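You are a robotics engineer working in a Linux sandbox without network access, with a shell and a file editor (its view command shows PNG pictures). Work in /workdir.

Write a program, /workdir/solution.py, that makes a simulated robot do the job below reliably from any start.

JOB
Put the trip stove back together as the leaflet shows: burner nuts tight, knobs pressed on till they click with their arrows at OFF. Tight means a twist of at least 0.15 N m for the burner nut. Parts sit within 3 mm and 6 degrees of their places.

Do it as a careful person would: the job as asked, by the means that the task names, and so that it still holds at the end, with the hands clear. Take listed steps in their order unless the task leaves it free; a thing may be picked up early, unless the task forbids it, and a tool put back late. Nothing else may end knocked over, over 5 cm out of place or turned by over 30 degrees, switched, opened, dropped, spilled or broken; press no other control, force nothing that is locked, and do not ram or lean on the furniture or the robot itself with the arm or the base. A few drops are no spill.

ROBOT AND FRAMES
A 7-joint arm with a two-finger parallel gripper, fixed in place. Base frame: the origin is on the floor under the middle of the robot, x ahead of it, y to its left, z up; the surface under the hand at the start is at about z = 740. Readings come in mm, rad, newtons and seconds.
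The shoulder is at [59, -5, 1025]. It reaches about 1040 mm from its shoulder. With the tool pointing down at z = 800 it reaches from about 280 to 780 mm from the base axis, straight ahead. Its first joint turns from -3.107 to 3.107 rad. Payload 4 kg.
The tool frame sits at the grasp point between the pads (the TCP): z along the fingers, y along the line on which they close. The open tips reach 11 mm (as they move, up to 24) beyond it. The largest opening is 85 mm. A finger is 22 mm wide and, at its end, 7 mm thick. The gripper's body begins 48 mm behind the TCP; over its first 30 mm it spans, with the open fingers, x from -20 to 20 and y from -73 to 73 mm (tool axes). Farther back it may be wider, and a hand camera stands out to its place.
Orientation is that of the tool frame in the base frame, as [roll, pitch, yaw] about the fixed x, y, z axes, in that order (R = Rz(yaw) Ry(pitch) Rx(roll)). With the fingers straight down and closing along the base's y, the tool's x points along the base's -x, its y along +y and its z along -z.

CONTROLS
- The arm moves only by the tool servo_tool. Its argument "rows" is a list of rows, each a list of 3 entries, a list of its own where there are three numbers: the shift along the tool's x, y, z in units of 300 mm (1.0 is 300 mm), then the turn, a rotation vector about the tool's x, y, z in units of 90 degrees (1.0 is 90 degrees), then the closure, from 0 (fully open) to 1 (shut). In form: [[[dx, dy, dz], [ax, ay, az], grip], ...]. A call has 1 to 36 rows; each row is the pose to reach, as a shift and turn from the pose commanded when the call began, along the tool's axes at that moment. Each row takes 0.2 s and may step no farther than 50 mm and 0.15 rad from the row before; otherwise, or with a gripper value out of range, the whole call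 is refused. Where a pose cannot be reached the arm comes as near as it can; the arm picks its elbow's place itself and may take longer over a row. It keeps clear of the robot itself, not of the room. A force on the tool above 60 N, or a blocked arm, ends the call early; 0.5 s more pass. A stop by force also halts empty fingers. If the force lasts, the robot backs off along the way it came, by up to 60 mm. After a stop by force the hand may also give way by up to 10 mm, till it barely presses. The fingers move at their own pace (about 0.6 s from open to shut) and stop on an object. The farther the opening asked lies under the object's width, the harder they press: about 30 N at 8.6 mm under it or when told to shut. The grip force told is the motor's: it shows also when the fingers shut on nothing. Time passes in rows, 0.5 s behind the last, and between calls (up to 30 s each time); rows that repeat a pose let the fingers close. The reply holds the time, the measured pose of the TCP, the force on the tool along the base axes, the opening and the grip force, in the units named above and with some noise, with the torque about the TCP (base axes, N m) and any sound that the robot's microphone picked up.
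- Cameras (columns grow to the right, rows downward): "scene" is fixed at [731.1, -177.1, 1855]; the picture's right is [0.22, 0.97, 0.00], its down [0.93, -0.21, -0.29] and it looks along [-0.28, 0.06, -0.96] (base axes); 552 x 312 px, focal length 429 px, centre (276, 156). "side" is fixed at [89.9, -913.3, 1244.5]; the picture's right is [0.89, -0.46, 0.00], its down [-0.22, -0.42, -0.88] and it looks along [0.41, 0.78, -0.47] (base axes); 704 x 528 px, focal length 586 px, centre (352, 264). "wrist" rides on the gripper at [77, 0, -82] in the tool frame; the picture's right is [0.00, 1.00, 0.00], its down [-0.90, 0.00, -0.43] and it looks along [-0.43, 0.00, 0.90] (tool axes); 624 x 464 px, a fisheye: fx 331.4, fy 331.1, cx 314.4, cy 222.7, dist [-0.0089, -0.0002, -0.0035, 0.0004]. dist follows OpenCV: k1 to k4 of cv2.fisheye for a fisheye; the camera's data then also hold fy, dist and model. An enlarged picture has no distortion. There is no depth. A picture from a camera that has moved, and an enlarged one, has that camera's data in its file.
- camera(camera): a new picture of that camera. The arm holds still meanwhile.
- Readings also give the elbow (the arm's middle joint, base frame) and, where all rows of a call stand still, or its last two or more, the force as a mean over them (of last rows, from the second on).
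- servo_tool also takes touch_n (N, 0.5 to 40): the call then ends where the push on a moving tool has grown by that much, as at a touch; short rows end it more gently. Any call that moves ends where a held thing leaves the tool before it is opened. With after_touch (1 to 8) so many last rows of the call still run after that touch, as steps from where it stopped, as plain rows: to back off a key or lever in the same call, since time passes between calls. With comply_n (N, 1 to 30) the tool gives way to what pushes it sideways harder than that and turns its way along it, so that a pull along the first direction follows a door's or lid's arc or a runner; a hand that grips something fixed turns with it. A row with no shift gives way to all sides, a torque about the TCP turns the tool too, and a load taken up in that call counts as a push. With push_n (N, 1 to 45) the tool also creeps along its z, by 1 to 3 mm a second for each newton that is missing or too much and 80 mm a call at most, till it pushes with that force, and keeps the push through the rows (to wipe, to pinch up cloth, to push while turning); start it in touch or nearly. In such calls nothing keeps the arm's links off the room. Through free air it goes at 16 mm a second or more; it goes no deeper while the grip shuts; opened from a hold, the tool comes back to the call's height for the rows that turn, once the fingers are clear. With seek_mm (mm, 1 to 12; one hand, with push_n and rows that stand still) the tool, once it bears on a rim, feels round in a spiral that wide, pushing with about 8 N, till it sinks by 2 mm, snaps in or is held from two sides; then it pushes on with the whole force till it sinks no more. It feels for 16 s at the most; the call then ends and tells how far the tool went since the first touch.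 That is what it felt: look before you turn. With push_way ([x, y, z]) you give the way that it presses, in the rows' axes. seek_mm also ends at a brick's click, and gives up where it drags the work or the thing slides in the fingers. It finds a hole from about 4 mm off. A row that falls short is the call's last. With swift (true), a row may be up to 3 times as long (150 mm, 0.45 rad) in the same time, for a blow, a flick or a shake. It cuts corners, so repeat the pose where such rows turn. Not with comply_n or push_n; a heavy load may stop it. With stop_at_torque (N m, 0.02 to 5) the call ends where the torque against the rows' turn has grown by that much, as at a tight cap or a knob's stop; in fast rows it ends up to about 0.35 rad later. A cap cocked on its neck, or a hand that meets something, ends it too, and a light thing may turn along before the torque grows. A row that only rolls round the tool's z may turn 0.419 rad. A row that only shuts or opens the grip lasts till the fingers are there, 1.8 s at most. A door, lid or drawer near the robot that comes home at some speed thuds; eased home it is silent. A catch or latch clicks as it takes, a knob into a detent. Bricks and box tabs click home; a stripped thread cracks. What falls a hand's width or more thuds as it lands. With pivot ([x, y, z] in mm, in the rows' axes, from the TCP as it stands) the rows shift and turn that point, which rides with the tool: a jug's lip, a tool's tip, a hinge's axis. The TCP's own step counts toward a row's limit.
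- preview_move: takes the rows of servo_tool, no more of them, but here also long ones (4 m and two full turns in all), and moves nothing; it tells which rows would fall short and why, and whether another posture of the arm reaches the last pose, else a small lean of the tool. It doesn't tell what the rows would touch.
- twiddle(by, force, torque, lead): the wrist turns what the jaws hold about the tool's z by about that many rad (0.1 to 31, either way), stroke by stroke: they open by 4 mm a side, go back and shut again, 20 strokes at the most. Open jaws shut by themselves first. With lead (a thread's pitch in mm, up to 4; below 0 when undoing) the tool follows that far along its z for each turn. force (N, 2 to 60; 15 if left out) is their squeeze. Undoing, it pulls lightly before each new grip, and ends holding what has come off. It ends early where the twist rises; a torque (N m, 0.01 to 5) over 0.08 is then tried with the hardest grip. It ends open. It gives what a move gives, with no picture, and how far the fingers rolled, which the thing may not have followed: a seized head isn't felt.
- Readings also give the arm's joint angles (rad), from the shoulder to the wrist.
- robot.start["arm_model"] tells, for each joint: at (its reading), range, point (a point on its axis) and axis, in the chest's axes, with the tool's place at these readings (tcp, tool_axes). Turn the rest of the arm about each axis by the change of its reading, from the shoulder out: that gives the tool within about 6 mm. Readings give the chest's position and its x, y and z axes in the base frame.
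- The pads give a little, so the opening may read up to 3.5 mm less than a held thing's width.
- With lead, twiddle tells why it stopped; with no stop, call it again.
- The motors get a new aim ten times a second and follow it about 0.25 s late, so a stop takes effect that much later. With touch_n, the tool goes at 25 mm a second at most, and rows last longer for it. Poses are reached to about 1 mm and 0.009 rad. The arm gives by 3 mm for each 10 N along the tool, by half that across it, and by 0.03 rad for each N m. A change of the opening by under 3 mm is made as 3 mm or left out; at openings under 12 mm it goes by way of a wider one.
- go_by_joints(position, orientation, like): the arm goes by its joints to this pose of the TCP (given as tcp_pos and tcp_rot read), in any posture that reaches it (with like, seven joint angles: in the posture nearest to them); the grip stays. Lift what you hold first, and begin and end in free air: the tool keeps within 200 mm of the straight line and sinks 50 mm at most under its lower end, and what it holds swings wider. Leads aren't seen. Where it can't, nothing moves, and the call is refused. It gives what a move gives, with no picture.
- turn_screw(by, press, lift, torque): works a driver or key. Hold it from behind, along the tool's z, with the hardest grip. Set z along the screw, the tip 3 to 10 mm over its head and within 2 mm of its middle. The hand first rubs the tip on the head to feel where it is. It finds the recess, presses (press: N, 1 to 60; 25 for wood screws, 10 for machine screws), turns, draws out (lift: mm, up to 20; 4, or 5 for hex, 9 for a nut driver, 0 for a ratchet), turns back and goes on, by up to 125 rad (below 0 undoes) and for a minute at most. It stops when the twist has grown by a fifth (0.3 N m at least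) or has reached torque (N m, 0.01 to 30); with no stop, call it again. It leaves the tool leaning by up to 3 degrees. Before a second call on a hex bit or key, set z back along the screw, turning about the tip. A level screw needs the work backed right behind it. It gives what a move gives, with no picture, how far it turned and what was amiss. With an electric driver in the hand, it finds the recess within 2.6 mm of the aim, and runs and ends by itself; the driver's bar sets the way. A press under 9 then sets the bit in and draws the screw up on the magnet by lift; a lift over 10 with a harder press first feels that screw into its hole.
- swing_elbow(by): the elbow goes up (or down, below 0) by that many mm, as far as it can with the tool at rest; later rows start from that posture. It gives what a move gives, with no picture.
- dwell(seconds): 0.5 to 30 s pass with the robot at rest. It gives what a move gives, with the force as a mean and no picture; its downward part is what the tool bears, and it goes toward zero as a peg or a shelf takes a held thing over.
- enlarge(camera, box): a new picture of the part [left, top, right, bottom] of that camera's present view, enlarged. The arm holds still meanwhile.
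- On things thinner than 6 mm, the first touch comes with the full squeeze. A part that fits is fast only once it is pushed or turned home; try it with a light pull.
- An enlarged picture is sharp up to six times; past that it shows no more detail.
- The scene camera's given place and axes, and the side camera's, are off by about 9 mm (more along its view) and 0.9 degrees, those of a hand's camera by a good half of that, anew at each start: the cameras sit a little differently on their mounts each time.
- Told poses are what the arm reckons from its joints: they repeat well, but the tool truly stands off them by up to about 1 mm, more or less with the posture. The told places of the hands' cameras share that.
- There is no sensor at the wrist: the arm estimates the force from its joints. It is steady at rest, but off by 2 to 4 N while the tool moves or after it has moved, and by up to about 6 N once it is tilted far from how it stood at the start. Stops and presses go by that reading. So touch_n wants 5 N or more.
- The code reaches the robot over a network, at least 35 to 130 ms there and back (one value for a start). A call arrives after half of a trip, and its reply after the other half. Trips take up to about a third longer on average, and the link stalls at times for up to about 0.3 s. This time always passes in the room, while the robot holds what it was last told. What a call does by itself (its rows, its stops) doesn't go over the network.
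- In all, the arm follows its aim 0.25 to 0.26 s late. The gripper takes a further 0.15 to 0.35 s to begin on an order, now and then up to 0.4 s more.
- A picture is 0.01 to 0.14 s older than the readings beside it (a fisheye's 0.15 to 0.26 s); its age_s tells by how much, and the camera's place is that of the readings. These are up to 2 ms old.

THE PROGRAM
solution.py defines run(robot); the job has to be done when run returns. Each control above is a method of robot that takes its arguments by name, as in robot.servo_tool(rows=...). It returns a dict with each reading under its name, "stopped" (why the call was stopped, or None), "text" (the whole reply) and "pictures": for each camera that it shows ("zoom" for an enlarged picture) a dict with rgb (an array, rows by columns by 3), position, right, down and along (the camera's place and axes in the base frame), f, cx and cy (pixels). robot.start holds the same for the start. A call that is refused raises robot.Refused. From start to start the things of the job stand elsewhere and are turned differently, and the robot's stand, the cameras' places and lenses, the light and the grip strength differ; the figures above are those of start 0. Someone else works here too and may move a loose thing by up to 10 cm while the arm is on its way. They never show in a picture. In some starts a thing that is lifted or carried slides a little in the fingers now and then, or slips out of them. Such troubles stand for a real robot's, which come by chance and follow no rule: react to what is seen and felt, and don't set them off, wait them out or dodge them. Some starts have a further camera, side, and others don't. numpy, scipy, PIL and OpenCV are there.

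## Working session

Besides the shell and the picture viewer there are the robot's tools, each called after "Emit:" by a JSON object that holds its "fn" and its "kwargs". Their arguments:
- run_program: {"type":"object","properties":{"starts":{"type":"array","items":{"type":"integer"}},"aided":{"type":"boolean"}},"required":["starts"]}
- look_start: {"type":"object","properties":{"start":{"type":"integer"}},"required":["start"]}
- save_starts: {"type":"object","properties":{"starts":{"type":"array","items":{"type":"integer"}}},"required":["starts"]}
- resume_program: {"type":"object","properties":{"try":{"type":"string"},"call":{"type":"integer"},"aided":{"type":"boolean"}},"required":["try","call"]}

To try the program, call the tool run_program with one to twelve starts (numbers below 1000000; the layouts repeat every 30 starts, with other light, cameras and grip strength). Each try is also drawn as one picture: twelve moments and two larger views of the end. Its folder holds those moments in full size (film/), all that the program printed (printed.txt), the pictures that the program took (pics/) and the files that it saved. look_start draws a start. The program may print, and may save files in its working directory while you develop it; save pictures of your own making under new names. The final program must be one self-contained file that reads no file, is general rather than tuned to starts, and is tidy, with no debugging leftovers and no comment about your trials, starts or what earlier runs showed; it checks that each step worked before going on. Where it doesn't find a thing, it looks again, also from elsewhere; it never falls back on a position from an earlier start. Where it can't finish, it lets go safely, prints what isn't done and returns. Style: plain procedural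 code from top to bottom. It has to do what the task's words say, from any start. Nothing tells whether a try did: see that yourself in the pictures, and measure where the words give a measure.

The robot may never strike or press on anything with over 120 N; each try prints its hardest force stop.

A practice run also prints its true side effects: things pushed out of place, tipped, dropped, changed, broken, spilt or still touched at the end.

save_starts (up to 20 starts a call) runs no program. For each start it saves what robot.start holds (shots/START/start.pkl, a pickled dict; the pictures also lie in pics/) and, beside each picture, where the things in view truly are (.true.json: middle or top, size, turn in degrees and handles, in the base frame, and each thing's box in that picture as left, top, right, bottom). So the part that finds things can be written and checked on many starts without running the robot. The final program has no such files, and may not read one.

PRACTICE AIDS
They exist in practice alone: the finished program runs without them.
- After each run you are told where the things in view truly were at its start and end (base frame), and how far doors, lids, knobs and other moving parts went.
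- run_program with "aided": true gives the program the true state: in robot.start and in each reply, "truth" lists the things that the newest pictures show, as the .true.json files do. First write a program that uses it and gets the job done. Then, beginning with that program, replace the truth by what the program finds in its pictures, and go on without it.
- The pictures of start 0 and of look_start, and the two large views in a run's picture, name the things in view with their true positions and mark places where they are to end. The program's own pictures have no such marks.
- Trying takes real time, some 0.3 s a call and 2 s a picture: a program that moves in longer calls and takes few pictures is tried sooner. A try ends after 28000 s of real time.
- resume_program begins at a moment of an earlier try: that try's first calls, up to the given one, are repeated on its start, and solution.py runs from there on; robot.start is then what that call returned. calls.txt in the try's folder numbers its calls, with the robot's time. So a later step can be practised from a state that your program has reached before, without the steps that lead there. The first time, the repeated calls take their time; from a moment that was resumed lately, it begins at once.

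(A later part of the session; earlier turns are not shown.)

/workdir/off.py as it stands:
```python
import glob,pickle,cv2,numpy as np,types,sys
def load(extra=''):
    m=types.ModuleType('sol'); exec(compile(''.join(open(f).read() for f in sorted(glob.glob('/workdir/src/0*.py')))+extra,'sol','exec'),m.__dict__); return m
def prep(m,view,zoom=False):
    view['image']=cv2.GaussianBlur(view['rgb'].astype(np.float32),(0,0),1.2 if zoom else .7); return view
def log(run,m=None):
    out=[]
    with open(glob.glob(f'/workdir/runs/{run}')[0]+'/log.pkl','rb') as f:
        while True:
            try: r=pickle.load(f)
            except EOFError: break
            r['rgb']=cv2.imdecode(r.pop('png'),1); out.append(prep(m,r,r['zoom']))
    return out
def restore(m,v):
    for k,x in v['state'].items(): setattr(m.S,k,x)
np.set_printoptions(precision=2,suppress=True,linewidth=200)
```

```bash
cd /workdir; cat src/06_*.py src/07_*.py; ls runs | tail; cat x33.py
```

```text
# ---------------------------------------------------------------- keeping clear of things

def stove_boxes():
    local = [(0, 0, 208, 123, 2, 0), (218, 40, 6, 20, 2, -8), (0, 112, 198, 6, 2, 24)]
    local += [(x, y, 5, 6, 3, 24) for x in (-200.5, 200.5) for y in (-79, 100)]
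    local += [(x, y, 0, 0, 9, 12) for x, y in SOCKETS] + [(x, y, 0, 0, 4, 13) for x, y in STEMS]
    local += [(x, y, 0, 0, radius, top) for x, y in POSTS for radius, top in ((9, 32), (3, STUD_TIP))]
    return [[*on_stove(x, y)[:2], yaw_of(S.stove[1]), a, b, rounding, S.stove[0][2] + top]
            for x, y, a, b, rounding, top in local]


def obstacles(but=None):
    parts = [part for part in S.loose + S.mounted if part is not but]
    racks = [[*part["pose"][0][:2], yaw_of(part["pose"][1]), 80, 16, 10, part["pose"][0][2] + 22]
             for part in S.loose if part["kind"] in RACKED]
    return np.array(stove_boxes() + racks + [footprint(part["kind"], part["pose"]) for part in parts])


def hand_shape(opening, held=None):
    """Balls (x, y, z, radius) in the tool's frame that fill the hand and the part that it holds."""
    half, tip = opening / 2, tip_length(opening)
    finger = [(x, half + 3.5, tip - 3.5, 4) for x in (-7.5, 0, 7.5)] + [(x, half + 4.5, tip - 20, 5.5) for x in (-6, 6)]
    finger += [(x, half + 9, tip - 40, 9) for x in (-4, 4)]
    finger += [(0, half + 19, tip - 54, 14), (0, 34 + 0.27 * opening, -60, 18), (0, 20, -68, 22)]
    balls = [(x, side * y, z, radius) for x, y, z, radius in finger for side in (-1, 1)]
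    balls += [(0, 0, -115, 46), (0, 0, -175, 48), (0, 0, -240, 52), (0, 0, -310, 65), (*(S.mount[0] - 10 * UP), 28)]
    if held is not None:
        rim = RIMS[held["kind"]][::5, :3] * [1, 1, 0]
        foot = np.vstack([rim, -rim, rim / 2]) + 2 * UP
        balls += [(*point, 2) for point in held["grip"][0] + foot @ held["grip"][1].T]
    return np.array(balls, float)


def ball_places(poses, shape):
    return np.array([position + shape[:, :3] @ axes.T for position, axes in poses])


def room_gap(poses, shape):
    """The least distance to the leaflet and to the end of the stretch of table that is looked over."""
    places = ball_places(poses, shape)
    (origin, axes), half = S.leaflet
    x, y, z = np.moveaxis((places - origin) @ axes, -1, 0)
    leaflet = np.maximum.reduce([abs(x) - half, (0.5 * z - y) / 1.12, y - 200, z - 290])
    return (np.minimum(leaflet, 650 + (places - S.stove[0]) @ S.stove[1][:, 0]) - shape[:, 3]).min()


def clearance(poses, shape, boxes):
    places = ball_places(poses, shape)
    beside, over = side_distance(places, boxes), places[..., 2, None] - boxes[:, 6]
    gaps = np.hypot(beside.clip(0), over.clip(0)) + np.minimum(np.maximum(beside, over), 0) - shape[:, 3, None]
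    return min(gaps.min(), room_gap(poses, shape))


def route(stops, shape, margin):
    """Poses through the stops, raised where something is in the way and kept within reach."""
    poses = [stops[0]] + [pose for a, b in zip(stops, stops[1:]) for pose in between(a, b, 14)]
    places, boxes = ball_places(poses, shape), obstacles()
    room = (shape[:, 3, None] + margin) ** 2 - side_distance(places, boxes).clip(0) ** 2
    floors = np.where(room > 0, boxes[:, 6] + np.sqrt(room.clip(0)), 0).max(-1)
    floors = np.maximum(floors, S.stove[0][2] - STOVE_HEIGHT + margin + shape[:, 3])
    heights = np.array([pose[0][2] for pose in poses]) + (floors - places[..., 2]).max(1).clip(0)
    heights = np.array([heights[max(0, i - 4):i + 5].max() for i in range(len(poses))])
    heights = np.minimum(np.maximum.accumulate(heights), np.maximum.accumulate(heights[::-1])[::-1])
    path = []
    for i in [*range(0, len(poses) - 1, 3), len(poses) - 1]:
        position, axes = np.array([*poses[i][0][:2], heights[i]]), poses[i][1]
        span = wrist_of((position, axes)) - S.shoulder
        limits = np.sqrt(np.maximum(np.square(WRIST_RANGE) - span[2] ** 2, 170 ** 2))
        position[:2] += span[:2] * (np.clip(np.hypot(*span[:2]), *limits) / np.hypot(*span[:2]) - 1)
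        path.append((position, axes))
    return path + [stops[-1]]


def travel(goal, held=None):
    """Takes the hand, with what it holds, to a pose by a way that is free. True if it got there."""
    if held is None and abs(S.now["joint angles"][2]) > ELBOW_SWING:
        say("posture", S.now["joint angles"])
        go_home(bearing(S.stove[0]))
    shape = hand_shape(max(S.now["grip_width"], (1 - S.closure) * FULL_OPENING), held)
    ends = [(pose[0] - S.stove[0]) @ S.stove[1] for pose in (S.aim, goal)]
    choices = [[S.aim, goal]]
    for (x, y, z), axes in zip(ends, (S.aim[1], goal[1])):
        if y > 40:
            choices += [[S.aim, (on_stove(x + shift, 20, z), axes), goal] for shift in (0, -50)]
    margin = 16 if held is None else 12 + depth_of(held["kind"])
    paths = [route(stops, shape, margin) for stops in choices]
    path = min(paths, key=lambda poses: len(poses) + max(0, 30 - room_gap(poses[2:-2] or poses, shape)))
    rows = []
    for pose in path:
        last = rows[-1] if rows else S.aim
        way = pose[0] - last[0]
        if np.linalg.norm(way) + 100 * np.linalg.norm(pose[1] - last[1]) > 0.01:
            rest = 2 if abs(way[2]) > 8 > np.hypot(*way[:2]) else 0
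            rows += [last] * rest + between(last, pose, 40) if way[2] < 0 else between(last, pose, 40) + [pose] * rest
    arrived = follow(rows + [goal] * 2)
    if arrived and catch_up():
        arrived = follow(between(S.aim, goal) + [goal])
    return arrived


def depth_of(kind):
    """How far the fingers reach down a part: so far it may slide and still be held."""
    return KINDS[kind]["height"] - KINDS[kind]["tips"]


def holding(kind, pose, lean):
    """The tool's pose that holds a part, heading along its x. The pads take a screen wholly under its bead."""
    spec, axes = KINDS[kind], pose[1] @ attitude(0, lean)
    aside = np.clip(20 * lean, -4, 4) if spec["height"] < 12 else 0
    corner = 11 * abs(np.sin(lean)) * (-1 if kind == SCREEN else 1)
    tips = pose[0] + pose[1] @ [-aside, 0, spec["tips"] + corner]
    return tips - axes[:, 2] * tip_length(spec["width"]), axes


def grip_of(tool, pose):
    """A part's pose in the tool's frame."""
    return (pose[0] - tool[0]) @ tool[1], tool[1].T @ pose[1]


def carrying(pose, grip):
    """The tool's pose that puts a gripped part at a pose."""
    axes = pose[1] @ grip[1].T
    return pose[0] - axes @ grip[0], axes


def lifted(pose, height, line=UP):
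    return pose[0] + height * line, pose[1]


def plan_grasp(part, place, avoid=()):
    """The best way to take a part and set it at a place: the tool's pose at the part, the opening to
    come with, and the part's pose as it is taken and as it is to stand."""
    kind, (position, axes) = part["kind"], part["pose"]
    width, yaw, circuit = KINDS[kind]["width"], yaw_of(axes), np.arange(-3, 3, 0.2)
    if kind == KNOB:
        ways = [(0, turn, yaw_of(place[1]) + turn) for turn in circuit]
    elif kind in ROUND:
        ways = [(0, back_heading() + turn - yaw, back_heading()) for turn in circuit]
    elif kind in RACKED:
        ways = [(0, turn, yaw_of(place[1]) + other) for turn in (0, np.pi) for other in (0, np.pi)]
    else:
        ways = [(along, turn, yaw_of(place[1]) + turn + other)
                for along in (0, -20, 20, -40, 40) for turn in (0, np.pi) for other in (0, -0.5, 0.5)]
    boxes, lift = obstacles(part), 40 if kind == SCREEN else 80
    best = (np.inf,)
    for along, turn, final in ways:
        taken, placed = (position + along * axes[:, 0], axes @ about_z(turn)), (place[0], about_z(final))
        for lean in sorted(np.arange(-0.48, 0.41, 0.04), key=abs):
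            pick, put = holding(kind, taken, lean), holding(kind, placed, lean)
            cost = (60 if kind in ROUND else 400) * abs(lean) + 3 * abs(wrap(yaw + turn - final)) + abs(along) / 5
            cost += 4 * abs(wrap(final - back_heading())) + 150 * abs(pick[1][2, 1])
            cost += 20 * sum(abs(wrap(yaw + turn - other)) < 0.5 for other in avoid)
            cost += 10 * sum(reach_fault(pose) for pose in (pick, lifted(pick, lift), put, lifted(put, 70)))
            for spare in (16, 12, 9):
                if cost >= best[0]:
                    break
                gap = clearance([pick, lifted(pick, 30)], hand_shape(width + spare), boxes)
                gap = min(gap, clearance([put], hand_shape(width + 8)[10:], boxes))
                total = cost + (16 - spare) + 0.5 * max(0, 20 - gap) + 10 * max(0, 5 - gap)
                if total < best[0]:
                    best = total, pick, width + spare, taken, placed
    return best[1:]


def hover(pick, part):
    """A pose over a grasp from which the camera sees all of the part."""
    rim = part["pose"][0] + RIMS[part["kind"]][:, :3] @ part["pose"][1].T
    shape, boxes = hand_shape(KINDS[part["kind"]]["width"] + 16), obstacles()
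    choices = [(pick[0] + height * UP - back * pick[1][:, 0] * [1, 1, 0], pick[1])
               for height in (65, 90, 125) for back in (0, 25, 50)]
    return min(choices, key=lambda pose: 10 * reach_fault(pose) + 0.05 * np.linalg.norm(pose[0] - pick[0])
               + 60 * behind_stove(camera_at(pose)[0], rim).mean() + max(0, 15 - clearance([pose], shape, boxes)))


# ---------------------------------------------------------------- taking a part

def top_of(kind, pose):
    return pose[0] + pose[1][:, 2] * KINDS[kind]["height"]


def look_at(kind, pose):
    return look(top_of(kind, pose), KINDS[kind]["half"][0] * 1.15 + 10)


def in_hand(kind):
    """Whether the shut jaws are on a part of a kind. If they seem not to be, they are read once more at rest."""
    def felt():
        width = S.now["grip_width"]
        return abs(width - KINDS[kind]["width"]) < 3.5 and width > 1.5 and S.now["grip_force"] > 8

    if not felt():
        say("unsure", kind, S.now["grip_width"], S.now["grip_force"])
        pause()
    return felt()


def alike(kind):
    return RACKED if kind in RACKED else ROUND


def choose(kind):
    """The loose part of a kind to take next. Looks round the table when none is known."""
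    for again in (False, True, None):
        known = sorted((part for part in S.loose if part["kind"] == kind), key=lambda part: -part["score"])
        if known:
            return min(known[:missing(kind)],
                       key=lambda part: np.linalg.norm(part["pose"][0] - S.shoulder) - 60 * part["score"])
        if again is not None:
            survey(alike(kind), again)
    raise GiveUp(f"no loose {kind} was found")


def closer_look(part, pick):
    """Looks at a part from just over it. Gives it as it lies now, or None if it is not there."""
    kind, (position, axes) = part["kind"], part["pose"]
    travel(hover(pick, part))
    view = look(top_of(kind, part["pose"]), KINDS[kind]["half"][0] + 55)
    forget(part)
    if kind in RACKED:
        found = find_kind(view, kind, position, 60, yaw_of(axes) + np.arange(-0.1, 0.11, 0.025), 0.5)
        for other in found:
            note(other)
        found = [other for other in found if abs((other["pose"][0] - position) @ axes[:, 1]) < 16]
    else:
        note_parts(view, [other for other in alike(kind) if other != kind], position, 85)
        found = find_kind(view, kind, position, 30, least=0.45)
    if not found:
        return None
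    fresh = found[0]
    if kind == KNOB:
        fresh["pose"] = arrow_pose(view, fresh["pose"])
    S.loose = [other for other in S.loose if not overlap(fresh, other) and not overlap(other, fresh)] + [fresh]
    return fresh


def look_round(point, kind):
    """Searches the table round a point from higher up."""
    travel(viewpoint(table_point(point, kind) + KINDS[kind]["height"] * UP, 290))
    note_parts(look(), alike(kind), point, 220)


def look_about(point, distance, radius=0.0):
    """Three views of a point: from either side and from the robot's. With a radius, they are enlarged."""
    shape, boxes, views = hand_shape(FULL_OPENING), obstacles(), []
    S.closure = 0.0
    for side in (-0.37, 0, 0.37):
        slants = {} if side else dict(slants=(0.3, 0.2, 0.45, 0.1, 0.6, -0.1, -0.25))
        poses = [viewpoint(point, distance + more, **slants) for more in (0, 30, 60, 100)]
        poses = [lifted(pose, side * distance, pose[1][:, 1]) for pose in poses]
        travel(min(poses, key=lambda pose: max(0, 25 - clearance([pose], shape, boxes))))
        views.append(look(point, radius) if radius else look())
    return views


def seen_near(kind, pose, thorough=False):
    """The pose of a part that stands at about a pose, or None. thorough: judged from three sides."""
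    starts = [(0, y, 0) for y in ((0, -3, 3) if kind in RACKED else (0,))]
    if thorough:
        views = look_about(top_of(kind, pose), 220, KINDS[kind]["half"][0] * 1.15 + 10)
        starts += [(0, y, z) for y, z in ((0, 4), (-6, 0), (6, 0))]
        slack = (2, 2, 3, 0, 0.02, 0.02) if kind in RACKED else (2, 2, 3, 0.03, 0.03, 0)
    else:
        views = [look_at(kind, pose)]
        slack = (2, 2, 0, 0, 0, 0.01) if kind in RACKED else (2, 2, 1, 0, 0, 0)
    seen, score = best_fit(views, OUTLINES[kind], pose, starts, slack, 0.8 if thorough else 0.6)
    say("there", kind, thorough, grip_of(pose, seen)[0], "%.2f" % score)
    return seen if score > (0.55 if thorough else 0.4) else None


def is_there(kind, pose, thorough=False):
    """Looks whether a part stands at a pose. A bar or a screen may lean a little in its sockets or its slot."""
    seen = seen_near(kind, pose, thorough)
    return seen is not None and (abs(grip_of(pose, seen)[0]) < [3, 6 if kind in RACKED else 3, 3.5]).all()


def make_room(part, opening):
    """With the open fingers round a screen's bead, tips it in its slot away from a close neighbour."""
    across = part["pose"][1][:, 1]
    gaps = [(other["pose"][0] - part["pose"][0]) @ across
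            for other in S.loose if other["kind"] == SCREEN and other is not part]
    shift = sum(np.sign(gap) * np.clip(34 + opening / 2 - abs(gap), 0, 7) for gap in gaps)
    say("room", np.array(gaps), shift)
    if abs(shift) > 1:
        lower_to(S.aim[0][2] - 28, 7)
        move(S.aim[0] - shift * across)


def grasp(part, plan):
    """Takes a part and draws it out of its rack. Gives what is held, or None."""
    kind, fallen = part["kind"], "fallen" in part
    pick, opening, taken, placed = plan
    line = taken[1][:, 2]
    above = lifted(pick, depth_of(kind) + 8, line)
    if fallen:
        shape, boxes = hand_shape(opening), obstacles(part)
        if clearance([pick], shape, boxes) < -4:
            say("BLOCKED", kind, clearance([pick], shape, boxes))
            return None
        above = max((lifted(above, more, line) for more in (0, 20, 40, 60)),
                    key=lambda pose: min(12, clearance([pose, lifted(pose, 22, line)], shape, boxes)))
    S.closure = 1 - opening / FULL_OPENING
    near = np.linalg.norm(above[1] - S.aim[1]) < 0.3 and np.hypot(*(above[0] - S.aim[0])[:2]) < 8
    arrived = (near or travel(lifted(above, 22, line))) and settle(*above)
    if not arrived or kind in ROUND and not fallen and not is_there(kind, taken):
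        rise(40)
        return None
    if kind == SCREEN and not fallen:
        make_room(part, opening)
    short = lower_to(pick[0][2], 7, line)
    say("grasp", kind, "short %.1f" % short, (S.now["stopped"] or "")[:20], "lean %.2f" % -np.arcsin(pick[1][:, 0] @ line), "open", opening, "FALLEN" * fallen)
    if short < (16 if kind == SCREEN else 3 + 2 * fallen):
        if S.now["stopped"]:
            rise(1.2)
        jaws(0)
    say("shut", S.now["grip_width"], S.now["grip_force"], S.now["ft_force"])
    if not in_hand(kind):
        jaws(opening)
        move(*lifted(above, 22, line))
        return None
    grip = grip_of(tool_pose(), taken)[0] * [1, 0, 1], grip_of(pick, taken)[1]
    forget(part)
    if kind not in ROUND or fallen:
        rise(28, step=10)
    S.held = dict(kind=kind, grip=grip, pitch=np.arcsin(pick[1][:, 0] @ line), fallen=fallen,
                  origin=part.get("origin", taken), placed=grip_of(S.stove, placed))
    return S.held


def let_go(kind):
    jaws(KINDS[kind]["width"] + {BAR: 7, SCREEN: 22}.get(kind, 10))
    rise(depth_of(kind) + 36)
    pause()
    S.held = None


def set_down(held, pose):
    """Sets a held part down on the table, or in its rack, where it feels for a screen's slot."""
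    kind, (position, axes) = held["kind"], pose
    for y in (0, 3.5, -3.5, 0) if kind == SCREEN else (0,):
        goal = carrying((position + y * axes[:, 1], axes), held["grip"])
        if not travel(lifted(goal, depth_of(kind) + 30), held) and not in_hand(kind):
            break
        settle(*lifted(goal, depth_of(kind) + 25))
        if lower_to(goal[0][2] - 5, 8) < 9:
            break
    let_go(kind)


def fetch(kind, place, avoid):
    """Finds a loose part and takes it. Gives what is held, or None."""
    part = choose(kind)
    plan = plan_grasp(part, place, avoid)
    for _ in range(3):
        S.closure = 1 - min(FULL_OPENING, KINDS[kind]["width"] + 16) / FULL_OPENING
        fresh = closer_look(part, plan[0])
        if fresh is None:
            look_round(part["pose"][0], kind)
            return None
        shift = (fresh["pose"][0] - part["pose"][0]) @ part["pose"][1]
        part, plan = fresh, plan_grasp(fresh, place, avoid)
        if np.hypot(*shift[:2]) < 12 and (kind in ROUND or abs(shift[1]) < 4):
            break
    avoid.append(yaw_of(plan[2][1]))
    return grasp(part, plan)
034_start1037
034_start1038
034_start1039
034_start1040
034_start1041
034_start1042
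034_start1043
034_start1044
034_start1045
034_start1046
import pickle,numpy as np,glob,sys
np.set_printoptions(precision=2,suppress=True,linewidth=200)
def calls(run):
    C=[]
    with open(run+'/calls.pkl','rb') as f:
        while True:
            try: C.append(pickle.load(f))
            except EOFError: break
    return C
if __name__=='__main__':
  for run in sorted(glob.glob('runs/02[34]_*')):
    C=calls(run)[2:]
    J=np.array([r['joint angles'] for n,k,r in C]); E=np.array([r['elbow'] for n,k,r in C])
    short=[(round(r['t'])) for n,k,r in C if 'short' in r['text'] or 'reach' in r['text'].split('1.0]]')[-1]]
    print(run[5:],J.min(0),J.max(0),'elbow z',E[:,2].min(),short[:8])
```

```bash
cd /workdir; ls runs/034_start1043; cat runs/034_start1043/printed.txt | tail -20; wc -l runs/034_start1043/calls.txt; sed -n 530,570p runs/034_start1043/calls.txt | cut -c1-260; cat x51.py
```

```text
calls.txt
film
film.png
pics
printed.txt
solution.py
A grate bar has left the hand.
Stopped: no loose windscreen was found.
Not mounted: windscreen, windscreen
607 runs/034_start1043/calls.txt
530 1104.9 s servo_tool
531 1108.2 s servo_tool
532 1109.4 s servo_tool
533 1110.7 s servo_tool
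534 1115.1 s servo_tool
535 1115.1 s camera
536 1115.2 s enlarge
537 1115.9 s servo_tool
538 1118.9 s servo_tool
539 1119.6 s servo_tool
540 1120.3 s servo_tool
541 1121.1 s servo_tool
542 1121.8 s servo_tool
543 1122.6 s servo_tool
544 1124.7 s servo_tool
545 1126.0 s servo_tool
546 1131.0 s servo_tool
547 1134.9 s servo_tool
548 1135.7 s servo_tool
549 1136.9 s servo_tool
550 1137.6 s servo_tool
551 1138.8 s servo_tool
552 1139.7 s servo_tool
553 1139.8 s enlarge
554 1145.2 s servo_tool
555 1145.2 s enlarge
556 1146.0 s servo_tool
557 1148.9 s servo_tool
558 1149.7 s servo_tool
559 1151.8 s servo_tool
560 1153.1 s servo_tool
561 1158.1 s servo_tool
562 1162.0 s servo_tool
563 1162.8 s servo_tool
564 1164.0 s servo_tool
565 1164.8 s servo_tool
566 1165.9 s servo_tool
567 1166.8 s servo_tool
568 1166.9 s enlarge
569 1172.5 s servo_tool
570 1172.5 s enlarge
import off,numpy as np,cv2,json,pickle,types,glob
from scipy.spatial.transform import Rotation
m=off.load('\ndef say(*a): pass\n')
st=pickle.load(open('shots/1034/start.pkl','rb'))
m.begin(types.SimpleNamespace(start=st))
d='runs/032_start1034/pics/'
def V(n,op=85):
    v=json.load(open(d+n+'.json')); v['rgb']=cv2.imread(d+n+'.png')[...,::-1].copy()
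    v['camera']=m.told_camera(v); ax=v['camera'][1]@m.S.mount[1].T
    v['tool']=v['camera'][0]-ax@m.S.mount[0],ax; v['opening']=op
    return off.prep(m,v,'zoom' in n)
m.S.stove=m.spot_stove(V('005_wrist'))
views=[V('%03d_wrist'%i) for i in (7,10,12,15,17)]
print(m.solve_calibration(views),m.S.stove[0])
bare = np.array([[x, y, 0] for x in (-180, -20, 20, 180) for y in (-30, 0, 30, 55)])
m.S.white = np.median(m.sample(views[0], m.project(views[0], m.S.stove[0] + bare @ m.S.stove[1].T)[None])[0], axis=0); print(m.S.white)
if __name__=='__main__':
  rc=m.right_colour
  for n in ['029_wrist','031_wrist','337_wrist','341_wrist','343_wrist','345_wrist']:
    v=V(n,85 if n<'1' else 22)
    m.right_colour=lambda *a:True
    for p in m.find_kind(v,m.KNOB,m.table_point(m.on_stove(-270,70)),110,least=.4)[:4]:
        rim=m.RIMS[m.KNOB]; c=m.colours_at(v,p['pose'],rim[:,:3]-17*.3*rim[:,3:6])
        print(n,m.grip_of(m.S.stove,p['pose'])[0],'%.2f'%p['score'],np.median(c[:,::2]/c[:,1:2],0),np.median(c,0),rc(v,m.KNOB,p['pose']))
```

```bash
cd /workdir; cat src/0*.py src/dev.py > solution.py; python3 -c "import ast;ast.parse(open('solution.py').read())"
```

```text
(no output)
```

Emit:
{"fn": "run_program", "kwargs": {"starts": [1043], "aided": true}}

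```text
start 1043: the program ran to its end; ended at 1268 s after 625 calls; force stops 0; side effects: none; picture: runs/035_start1043/film.png
truly, at the start (base frame, mm): trip stove middle [454.0, 397.0, 792.0], turned -45.0 degrees; drip pan middle [93.0, 493.0, 748.0], turned -54.0 degrees; brass flame ring middle [199.0, 815.0, 744.0], turned 83.0 degrees; copper simmer ring middle [126.0, 679.0, 744.0], turned -129.0 degrees; copper simmer ring middle [198.0, 647.0, 744.0], turned 118.0 degrees; black burner plate middle [350.0, 240.0, 744.0], turned -25.0 degrees; brass flame ring middle [20.0, 578.0, 744.0], turned -114.0 degrees; black burner plate middle [424.0, 144.0, 744.0], turned 116.0 degrees; drip pan middle [362.0, 748.0, 748.0], turned -134.0 degrees; iron grate bar middle [560.0, 91.0, 779.0], turned -45.0 degrees; iron grate bar middle [590.0, 61.0, 779.0], turned -45.0 degrees; green windscreen middle [722.0, 157.0, 802.0], turned -45.0 degrees; green windscreen middle [689.0, 124.0, 802.0], turned -45.0 degrees; iron grate bar middle [619.0, 31.0, 779.0], turned -45.0 degrees; iron grate bar middle [649.0, 2.0, 779.0], turned -45.0 degrees; green windscreen middle [778.0, 213.0, 802.0], turned -45.0 degrees
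truly, at the end (base frame, mm): trip stove middle [454.0, 397.0, 792.0], turned -45.0 degrees; drip pan middle [526.0, 346.0, 803.0], turned -60.0 degrees; brass flame ring middle [392.0, 480.0, 815.0], turned 53.0 degrees; copper simmer ring middle [392.0, 480.0, 823.0], turned -129.0 degrees; copper simmer ring middle [526.0, 346.0, 823.0], turned 121.0 degrees; black burner plate middle [526.0, 345.0, 831.0], turned -27.0 degrees; brass flame ring middle [526.0, 345.0, 815.0], turned -118.0 degrees; black burner plate middle [392.0, 480.0, 831.0], turned 115.0 degrees; drip pan middle [392.0, 480.0, 803.0], turned -156.0 degrees; iron grate bar middle [423.0, 448.0, 826.0], turned -45.0 degrees; iron grate bar middle [494.0, 377.0, 826.0], turned -45.0 degrees; green windscreen middle [458.0, 552.0, 849.0], turned -45.0 degrees; green windscreen middle [314.0, 552.0, 849.0], turned 45.0 degrees; iron grate bar middle [558.0, 314.0, 826.0], turned -45.0 degrees; iron grate bar middle [361.0, 512.0, 826.0], turned -45.0 degrees; green windscreen middle [597.0, 269.0, 849.0], turned 45.0 degrees
[  66.4] LOST drip pan None
A drip pan has left the hand.
[  91.2] FALLEN drip pan [-318.33 -188.19  -55.86] tilt 1 score 0.78 True 
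[ 157.4] LOST brass ring None
A brass ring has left the hand.
[ 185.0] FALLEN brass ring [-426.16 -180.31  -55.01] tilt 0 score 0.94 True 
[ 228.2] LOST brass ring None
A brass ring has left the hand.
[ 254.8] FALLEN brass ring [-467.26  117.04  -55.53] tilt 1 score 0.89 True 
[ 290.2] LOST copper ring None
A copper ring has left the hand.
[ 317.5] FALLEN copper ring [-348.93   -3.53  -55.41] tilt 0 score 0.91 True 
[1242.3] LEAN 0 5.5 [-3.14, 0.002, 0.78]
[1255.5] LEAN 1 1.2 [3.142, 0.002, 0.78]
[1259.8] LEAN 0 -1.5 [3.142, -0.002, -0.789]
[1262.6] LEAN 0 0.2 [3.14, -0.004, -0.789]
[1266.1] LEAN 0 0.0 [-3.14, 0.002, 0.784]
The stove is put together.
```

```bash
cd /workdir; cp sol_033.py solution.py; ls runs/034_start1043/pics | grep png | tail -45 | tr '\n' ' '; sed -n 490,607p runs/034_start1043/calls.txt | awk '{printf "%s %s %s | ", $1,$2,substr($4,1,3)}'; cat mont.py | head -30; cat off.py
```

```text
444_zoom.png 446_zoom.png 458_zoom.png 460_zoom.png 463_zoom.png 465_zoom.png 474_wrist.png 475_zoom.png 487_zoom.png 489_zoom.png 497_wrist.png 498_zoom.png 506_zoom.png 508_zoom.png 520_wrist.png 521_zoom.png 533_zoom.png 536_zoom.png 548_zoom.png 550_wrist.png 551_zoom.png 564_zoom.png 566_zoom.png 568_zoom.png 571_zoom.png 582_wrist.png 583_zoom.png 600_zoom.png 602_zoom.png 616_zoom.png 618_zoom.png 627_zoom.png 629_zoom.png 631_zoom.png 633_wrist.png 635_wrist.png 637_wrist.png 639_wrist.png 641_wrist.png 643_wrist.png 645_wrist.png 648_wrist.png 650_wrist.png 652_wrist.png 654_wrist.png 490 1043.3 enl | 491 1044.8 ser | 492 1048.1 ser | 493 1049.3 ser | 494 1050.4 ser | 495 1057.0 ser | 496 1061.1 ser | 497 1061.8 ser | 498 1063.1 ser | 499 1064.2 ser | 500 1065.4 ser | 501 1066.3 ser | 502 1066.3 enl | 503 1071.9 ser | 504 1072.0 cam | 505 1072.0 enl | 506 1072.8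 ser | 507 1075.8 ser | 508 1076.5 ser | 509 1077.2 ser | 510 1078.0 ser | 511 1078.7 ser | 512 1079.5 ser | 513 1081.8 ser | 514 1083.0 ser | 515 1083.9 ser | 516 1084.9 ser | 517 1089.0 ser | 518 1089.0 enl | 519 1091.4 ser | 520 1091.4 enl | 521 1093.7 ser | 522 1093.8 enl | 523 1098.7 ser | 524 1098.8 enl | 525 1100.9 ser | 526 1101.8 ser | 527 1102.5 ser | 528 1103.3 ser | 529 1104.0 ser | 530 1104.9 ser | 531 1108.2 ser | 532 1109.4 ser | 533 1110.7 ser | 534 1115.1 ser | 535 1115.1 cam | 536 1115.2 enl | 537 1115.9 ser | 538 1118.9 ser | 539 1119.6 ser | 540 1120.3 ser | 541 1121.1 ser | 542 1121.8 ser | 543 1122.6 ser | 544 1124.7 ser | 545 1126.0 ser | 546 1131.0 ser | 547 1134.9 ser | 548 1135.7 ser | 549 1136.9 ser | 550 1137.6 ser | 551 1138.8 ser | 552 1139.7 ser | 553 1139.8 enl | 554 1145.2 ser | 555 1145.2 enl | 556 1146.0 ser | 557 1148.9 ser | 558 1149.7 ser | 559 1151.8 ser | 560 1153.1 ser | 561 1158.1 ser | 562 1162.0 ser | 563 1162.8 ser | 564 1164.0 ser | 565 1164.8 ser | 566 1165.9 ser | 567 1166.8 ser | 568 1166.9 enl | 569 1172.5 ser | 570 1172.5 enl | 571 1173.3 ser | 572 1176.2 ser | 573 1177.0 ser | 574 1179.2 ser | 575 1180.4 ser | 576 1181.3 ser | 577 1182.2 ser | 578 1186.0 ser | 579 1186.0 enl | 580 1188.3 ser | 581 1188.4 enl | 582 1190.7 ser | 583 1190.8 enl | 584 1193.0 ser | 585 1193.0 cam | 586 1197.7 ser | 587 1197.8 cam | 588 1203.5 ser | 589 1203.5 cam | 590 1208.3 ser | 591 1208.3 cam | 592 1211.9 ser | 593 1211.9 cam | 594 1214.7 ser | 595 1214.7 cam | 596 1218.7 ser | 597 1218.7 cam | 598 1223.1 ser | 599 1223.1 cam | 600 1227.1 ser | 601 1227.1 cam | 602 1231.3 ser | 603 1231.3 cam | 604 1237.1 ser | 605 1237.1 cam | 606 1239.7 ser | 607 1240.4 ser | import sys
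from PIL import Image, ImageDraw
out=sys.argv[1]; cols=int(sys.argv[2]); sc=float(sys.argv[3]); fs=sys.argv[4:]
ims=[Image.open(f).convert('RGB') for f in fs]
ims=[i.resize((int(i.width*sc),int(i.height*sc)),Image.LANCZOS) if sc!=1 else i for i in ims]
w=max(i.width for i in ims); h=max(i.height for i in ims)
W=Image.new('RGB',(w*cols,h*((len(ims)+cols-1)//cols)))
for k,i in enumerate(ims):
    ImageDraw.Draw(i).text((3,3),fs[k].split('/')[-1][:22],fill=(0,255,255))
    W.paste(i,((k%cols)*w,(k//cols)*h))
W.save(out)
import glob,pickle,cv2,numpy as np,types,sys
def load(extra=''):
    m=types.ModuleType('sol'); exec(compile(''.join(open(f).read() for f in sorted(glob.glob('/workdir/src/0*.py')))+extra,'sol','exec'),m.__dict__); return m
def prep(m,view,zoom=False):
    view['image']=cv2.GaussianBlur(view['rgb'].astype(np.float32),(0,0),1.2 if zoom else .7); return view
def log(run,m=None):
    out=[]
    with open(glob.glob(f'/workdir/runs/{run}')[0]+'/log.pkl','rb') as f:
        while True:
            try: r=pickle.load(f)
            except EOFError: break
            r['rgb']=cv2.imdecode(r.pop('png'),1); out.append(prep(m,r,r['zoom']))
    return out
def restore(m,v):
    for k,x in v['state'].items(): setattr(m.S,k,x)
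np.set_printoptions(precision=2,suppress=True,linewidth=200)
```

```bash
cd /workdir; d=runs/034_start1043/pics; python3 mont.py v/a.png 4 0.62 $d/506_zoom.png $d/508_zoom.png $d/520_wrist.png $d/521_zoom.png $d/533_zoom.png $d/536_zoom.png $d/548_zoom.png $d/550_wrist.png $d/551_zoom.png $d/564_zoom.png $d/566_zoom.png $d/568_zoom.png $d/571_zoom.png $d/582_wrist.png $d/583_zoom.png $d/600_zoom.png; python3 -c "
from PIL import Image; print(Image.open('v/a.png').size)"
```

```text
(1544, 1544)
```

View /workdir/v/a.png

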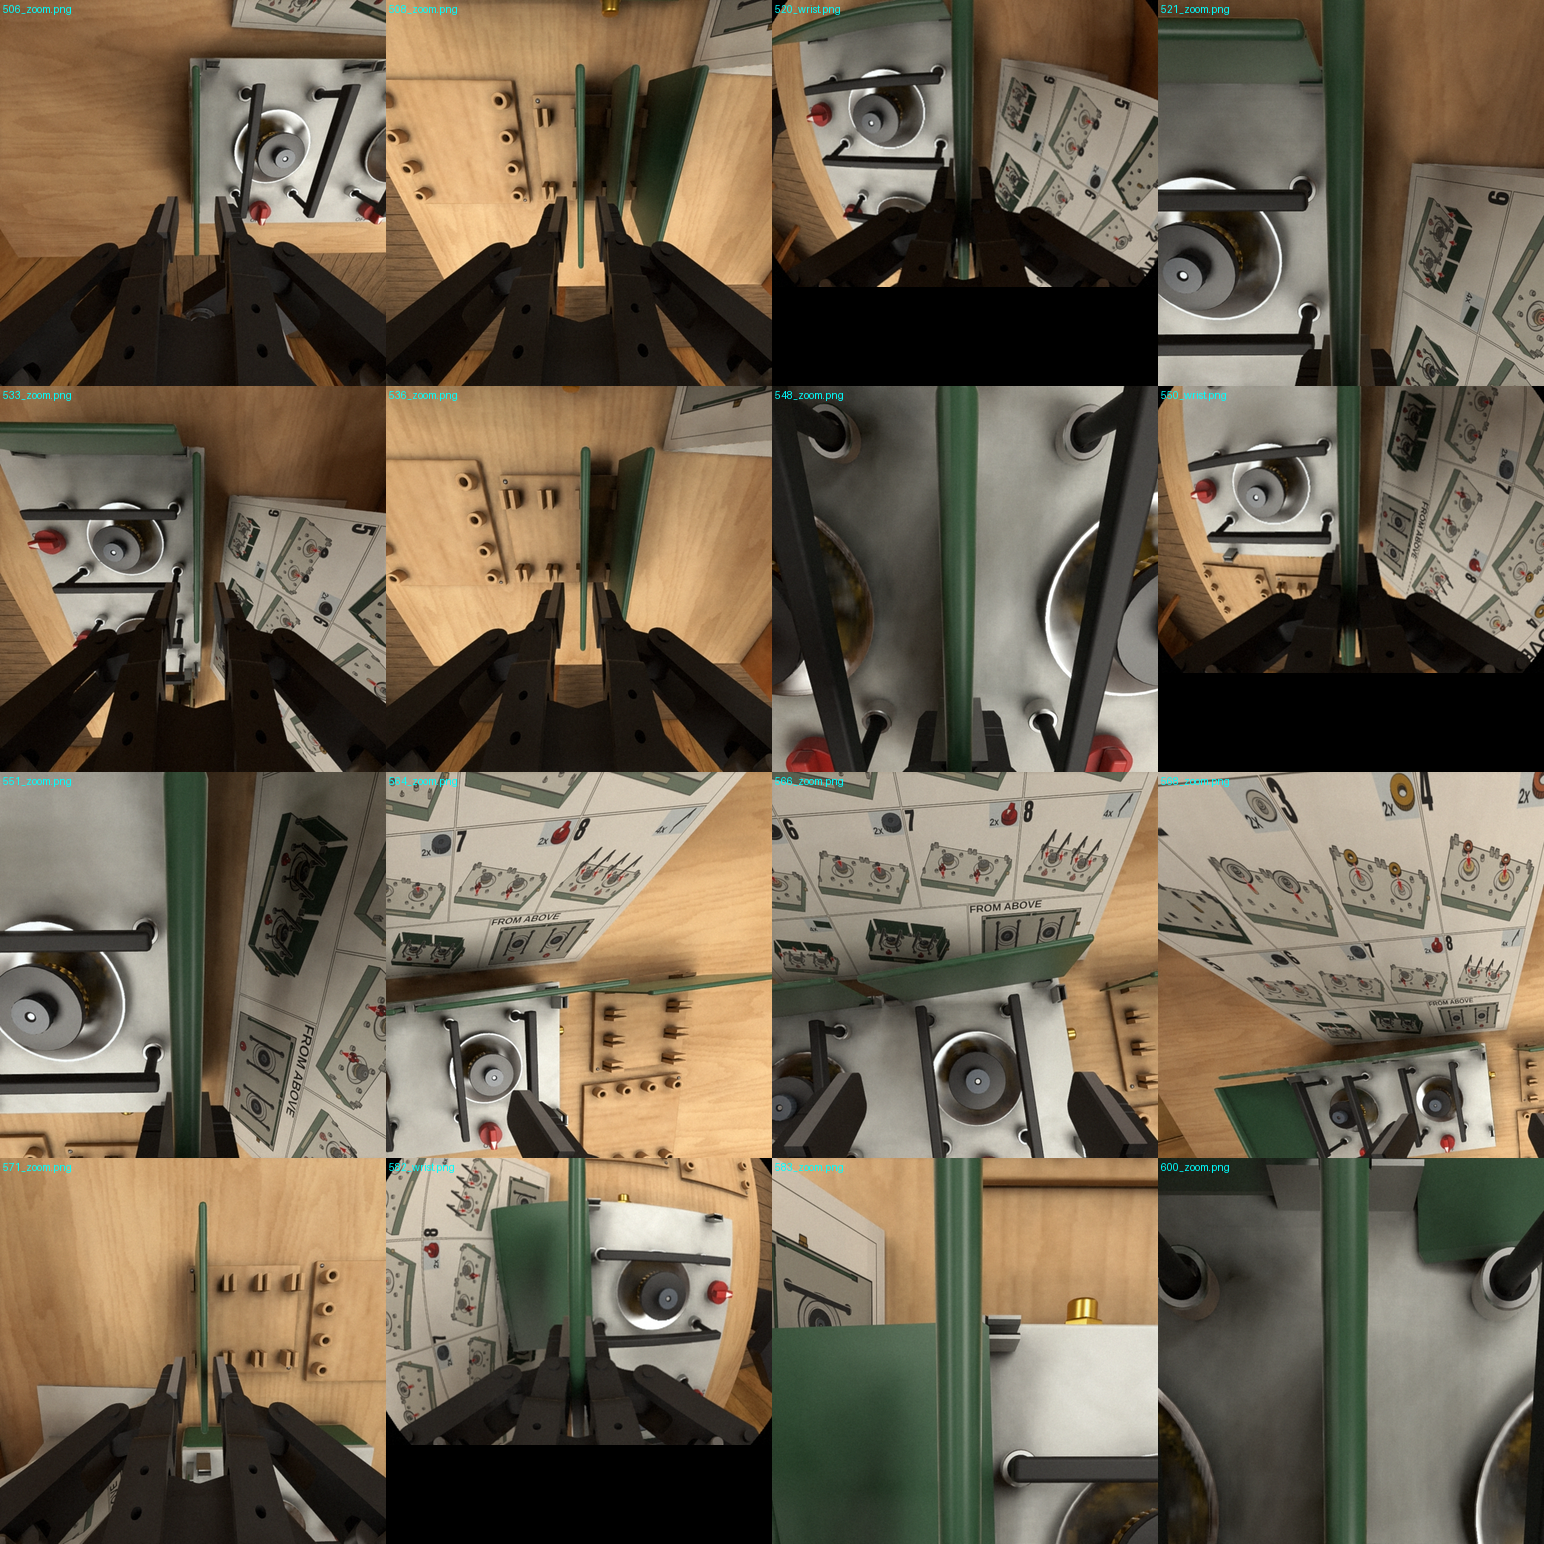

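```bash
cd /workdir; grep -h -E "end windscreen|stood gap|insert windscreen|shut [0-9]\.|room" runs/035_start1043/say.txt | tail -30; echo; for r in runs/0[23]*_start*; do [ -f $r/say.txt ] && grep -H -E "end windscreen" $r/say.txt; done | awk '{print $NF}' | sort | uniq -c | sort -k2 | awk '{printf "%s:%s ", $2,$1}'; echo; for r in runs/0[23]*_start*; do [ -f $r/say.txt ] && grep -H -E "insert windscreen" $r/say.txt; done | sed -E 's/.*gap ([-0-9.]+).*/\1/' | awk '{printf "%d\n", $1+0.5}' | sort -n | uniq -c | awk '{printf "%s:%s ", $2,$1}'
```

```text
[ 970.6] shut 9.7 24.8 [1.0, -1.0, 2.0]
[1087.6] room [ -83.95  -50.07 -126.81] 0.0
[1092.3] shut 3.2 20.3 [2.2, 1.1, 0.5]
[1102.6] end windscreen [-0.    0.46 -0.  ] 1.00
[1112.5] insert windscreen (0, 0) gap -0.1 [0.65 0.69] [1.9, -1.5, 6.0] 2.7 
[1125.0] room [-34.81 -77.67] -5.436777556978477
[1130.8] shut 2.7 20.9 [2.1, 1.3, 0.7]
[1138.9] end windscreen [ 0.   0.5 -0. ] 1.00
[1147.4] insert windscreen (0, 0) gap 0.1 [0.01 0.5 ] [0.1, -0.7, 5.4] 2.7 
[1161.3] room [-36.5] -3.7527437667988153
[1167.0] shut 5.7 22.6 [2.2, 0.4, 4.5]
[1184.2] end windscreen [ 0.97  0.74 -0.  ] 1.00
[1184.2] stood gap 14.3 [ 5.47  0.   86.57] [ 6.44  0.   83.06] 2.7
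[1189.8] end windscreen [0.   0.43 0.  ] 1.00
[1199.8] insert windscreen (0, 0) gap -0.2 [0.55 0.08] [0.9, -0.2, 4.9] 2.7 
[1215.2] room [] 0
[1219.7] shut 2.7 21.0 [5.6, 3.6, 1.5]
[1226.4] end windscreen [0. 0. 0.] 0.00
[1236.4] insert windscreen (0, 0) gap 2.3 [1.02 0.96] [1.8, 0.2, 8.5] 3.2 

0.00:1 0.29:1 0.48:1 0.71:1 0.72:1 0.76:1 0.79:1 0.81:4 0.86:4 0.88:3 0.90:5 0.92:3 0.93:1 0.95:11 1.00:176 
0:196 1:3 2:5 3:1 19:1 
```

```bash
cd /workdir; for r in runs/0[123]*_start*; do [ -f $r/say.txt ] && grep -H -B3 -A4 -E "stood gap" $r/say.txt | grep -E "windscreen|stood" ; done | sed 's/runs\///; s/\/say.txt//' | cut -c1-190 | tail -70
```

```text
019_start12:[1943.7] stood gap 6.1 [-15.55   0.    78.14] [-19.53   0.    79.28] 2.8
019_start12-[1964.0] end windscreen [4.   0.74 0.  ] 0.75
019_start12:[1964.0] stood gap 3.8 [-19.53   0.    79.28] [-15.73   0.    78.08] 2.8
019_start12-[1972.4] STUCK windscreen None
019_start13:[ 916.1] stood gap 9.6 [ 0.75  0.   65.06] [ 0.5   0.   64.26] 9.7
019_start13:[ 940.6] stood gap 10.5 [ 1.07  0.   64.26] [ 0.89  0.   64.66] 9.7
019_start4:[ 897.0] stood gap 12.1 [ 0.49  0.   65.33] [ 0.56  0.   64.53] 9.6
019_start4:[ 945.8] stood gap 12.4 [ 1.62  0.   65.02] [ 1.88  0.   64.42] 9.6
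020_start1:[  78.4] stood gap 7.9 [ 1.32  0.   64.41] [ 1.33  0.   64.42] 9.6
020_start13:[  84.2] stood gap 8.9 [ 2.45  0.   64.54] [ 1.11  0.   64.53] 9.7
020_start13-[ 278.0] grasp windscreen short -0.3  lean -0.00 open 12.5
020_start13-[ 296.7] end windscreen [0.42 0.59 0.  ] 1.00
020_start13:[ 296.7] stood gap 30.3 [ 0.12  0.   84.16] [ 0.54  0.   84.64] 2.8
020_start13-[ 302.9] end windscreen [-0.41  0.74 -0.  ] 1.00
020_start13-[ 312.1] insert windscreen (0, 0) gap 0.1 [0.52 0.09] [0.0, -1.1, 5.9] 2.8 
020_start13-[ 315.8] there windscreen [0.15 2.05 0.  ] 0.47
020_start19:[ 117.9] stood gap 9.2 [ 1.77  0.   64.93] [ 1.78  0.   65.14] 9.6
020_start37:[ 155.8] stood gap 8.7 [ 0.96  0.   64.06] [ 1.54  0.   64.56] 9.6
020_start4:[ 110.7] stood gap 8.3 [ 0.07  0.   64.24] [ 0.74  0.   64.64] 9.6
020_start4:[ 166.4] stood gap 17.4 [ 0.58  0.   65.54] [ 0.89  0.   64.54] 9.6
020_start43-[ 232.4] insert windscreen (0, 0) gap 2.7 [0.87 0.29] [-0.3, 1.8, 9.5] 3.3 
020_start43-[ 248.7] end windscreen [ 0.59  0.2  -0.  ] 1.00
020_start43:[ 248.7] stood gap 7.6 [-0.96  0.   84.28] [-0.37  0.   84.84] 2.7
020_start43-[ 254.7] end windscreen [0.21 0.56 0.  ] 1.00
020_start43-[ 261.9] insert windscreen (0, 0) gap 0.0 [ 0.5  -0.11] [-1.4, -0.2, 5.0] 2.7 
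020_start43-[ 266.0] there windscreen [ 0.27 -0.83  0.  ] 0.97
020_start6:[ 171.2] stood gap 10.8 [ 0.9   0.   64.39] [ 1.09  0.   64.7 ] 9.6
022_start10:[ 804.0] stood gap 5.3 [-0.7   0.   64.25] [-0.96  0.   65.68] 9.5
022_start10:[ 827.4] stood gap 4.2 [-1.07  0.   65.68] [-1.06  0.   65.28] 9.5
022_start10:[ 900.6] stood gap 4.4 [ 0.2   0.   65.76] [-0.03  0.   64.18] 9.5
023_start1002-[1019.8] grasp windscreen short 5.1 stopped in row 7: th lean -0.12 open 12.5 
023_start1002-[1038.4] end windscreen [-0.   0.2  0. ] 1.00
023_start1002:[1038.4] stood gap 4.9 [-7.63 -0.   88.89] [-7.63 -0.   83.66] 2.8
023_start1002-[1044.0] end windscreen [0.   0.73 0.  ] 1.00
023_start1002-[1051.2] insert windscreen (0, 0) gap -0.0 [0.38 0.18] [-1.8, 0.2, 4.1] 2.8 
023_start1002-[1054.7] there windscreen False [ 0.87 -2.44  0.  ] 0.94
023_start1007-[1069.6] insert windscreen (0, 0) gap 18.6 [0.66 1.32] [0.1, 0.7, -1.7] 2.7 stopped in row 7: th
023_start1007-[1086.1] end windscreen [ 0.49 -0.19  0.  ] 1.00
023_start1007:[1086.1] stood gap 4.7 [ 2.7   0.   83.88] [ 3.18  0.   83.42] 2.7
023_start1007-[1092.2] end windscreen [-0.58  0.4   0.  ] 1.00
023_start1007-[1102.2] insert windscreen (0, 0) gap 0.2 [0.36 0.14] [-1.1, 0.3, 4.8] 2.7 
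023_start1007-[1105.7] there windscreen False [ 0.12 -3.98  0.  ] 0.79
025_start0:[ 961.4] stood gap 3.7 [-0.27  0.   64.94] [ 0.96  0.   65.08] 9.5
025_start0:[1079.7] stood gap 5.1 [-0.93  0.   65.81] [ 1.05  0.   65.18] 9.5
025_start28:[ 905.9] stood gap 6.7 [ 0.42 -0.   65.28] [ 0.3  -0.   65.07] 9.6
025_start5:[1427.4] stood gap 0.4 [ 0.35 -0.   65.75] [ 0.35 -0.   64.75] 9.6
028_start6-[  71.9] grasp windscreen short 0.1  lean -0.00 open 19.5 
028_start6-[  89.8] end windscreen [-0.07  1.08  0.  ] 0.95
028_start6:[  89.8] stood gap 6.3 [ 0.91  0.   84.81] [ 0.84  0.   84.34] 2.8
028_start6-[  93.5] end windscreen [-0.53  1.17  0.  ] 1.00
028_start6-[ 100.7] insert windscreen (0, 0) gap -0.1 [0.44 0.68] [-1.7, 0.6, 4.7] 2.8 
028_start6-[ 104.4] there windscreen False [-0.21 -4.42  0.  ] 0.92
029_start6-[ 111.3] grasp windscreen short 2.4 stopped in row 7: th lean -0.00 open 12.5 
029_start6-[ 130.2] end windscreen [ 0.73  0.24 -0.  ] 1.00
029_start6:[ 130.2] stood gap 5.1 [-0.07  0.   87.91] [ 0.66  0.   83.91] 2.8
029_start6-[ 136.0] end windscreen [-0.15  0.57 -0.  ] 1.00
029_start6-[ 143.2] insert windscreen (0, 0) gap -0.2 [ 0.35 -0.11] [-0.5, -0.6, 6.5] 2.8 
029_start6-[ 146.8] there windscreen False [0.01 3.98 0.  ] 0.91
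031_start66-[ 117.9] grasp windscreen short 3.5 stopped in row 7: th lean -0.00 open 12.5 
031_start66-[ 136.3] end windscreen [0.27 1.42 0.  ] 1.00
031_start66:[ 136.3] stood gap 4.9 [ 0.51  0.   88.94] [ 0.79  0.   84.86] 2.7
031_start66-[ 142.1] end windscreen [-0.27  0.93  0.  ] 1.00
031_start66-[ 151.0] insert windscreen (0, 0) gap 0.1 [0.74 0.12] [2.6, -0.9, 4.8] 2.7 
031_start66-[ 156.1] there windscreen False [0.32 2.77 0.  ] 0.94
035_start1043-[1165.9] grasp windscreen short 3.8  lean 0.08 open 12.5 
035_start1043-[1184.2] end windscreen [ 0.97  0.74 -0.  ] 1.00
035_start1043:[1184.2] stood gap 14.3 [ 5.47  0.   86.57] [ 6.44  0.   83.06] 2.7
035_start1043-[1189.8] end windscreen [0.   0.43 0.  ] 1.00
035_start1043-[1199.8] insert windscreen (0, 0) gap -0.2 [0.55 0.08] [0.9, -0.2, 4.9] 2.7 
035_start1043-[1204.0] there windscreen False [ 1.27 -2.69  0.  ] 0.88
```

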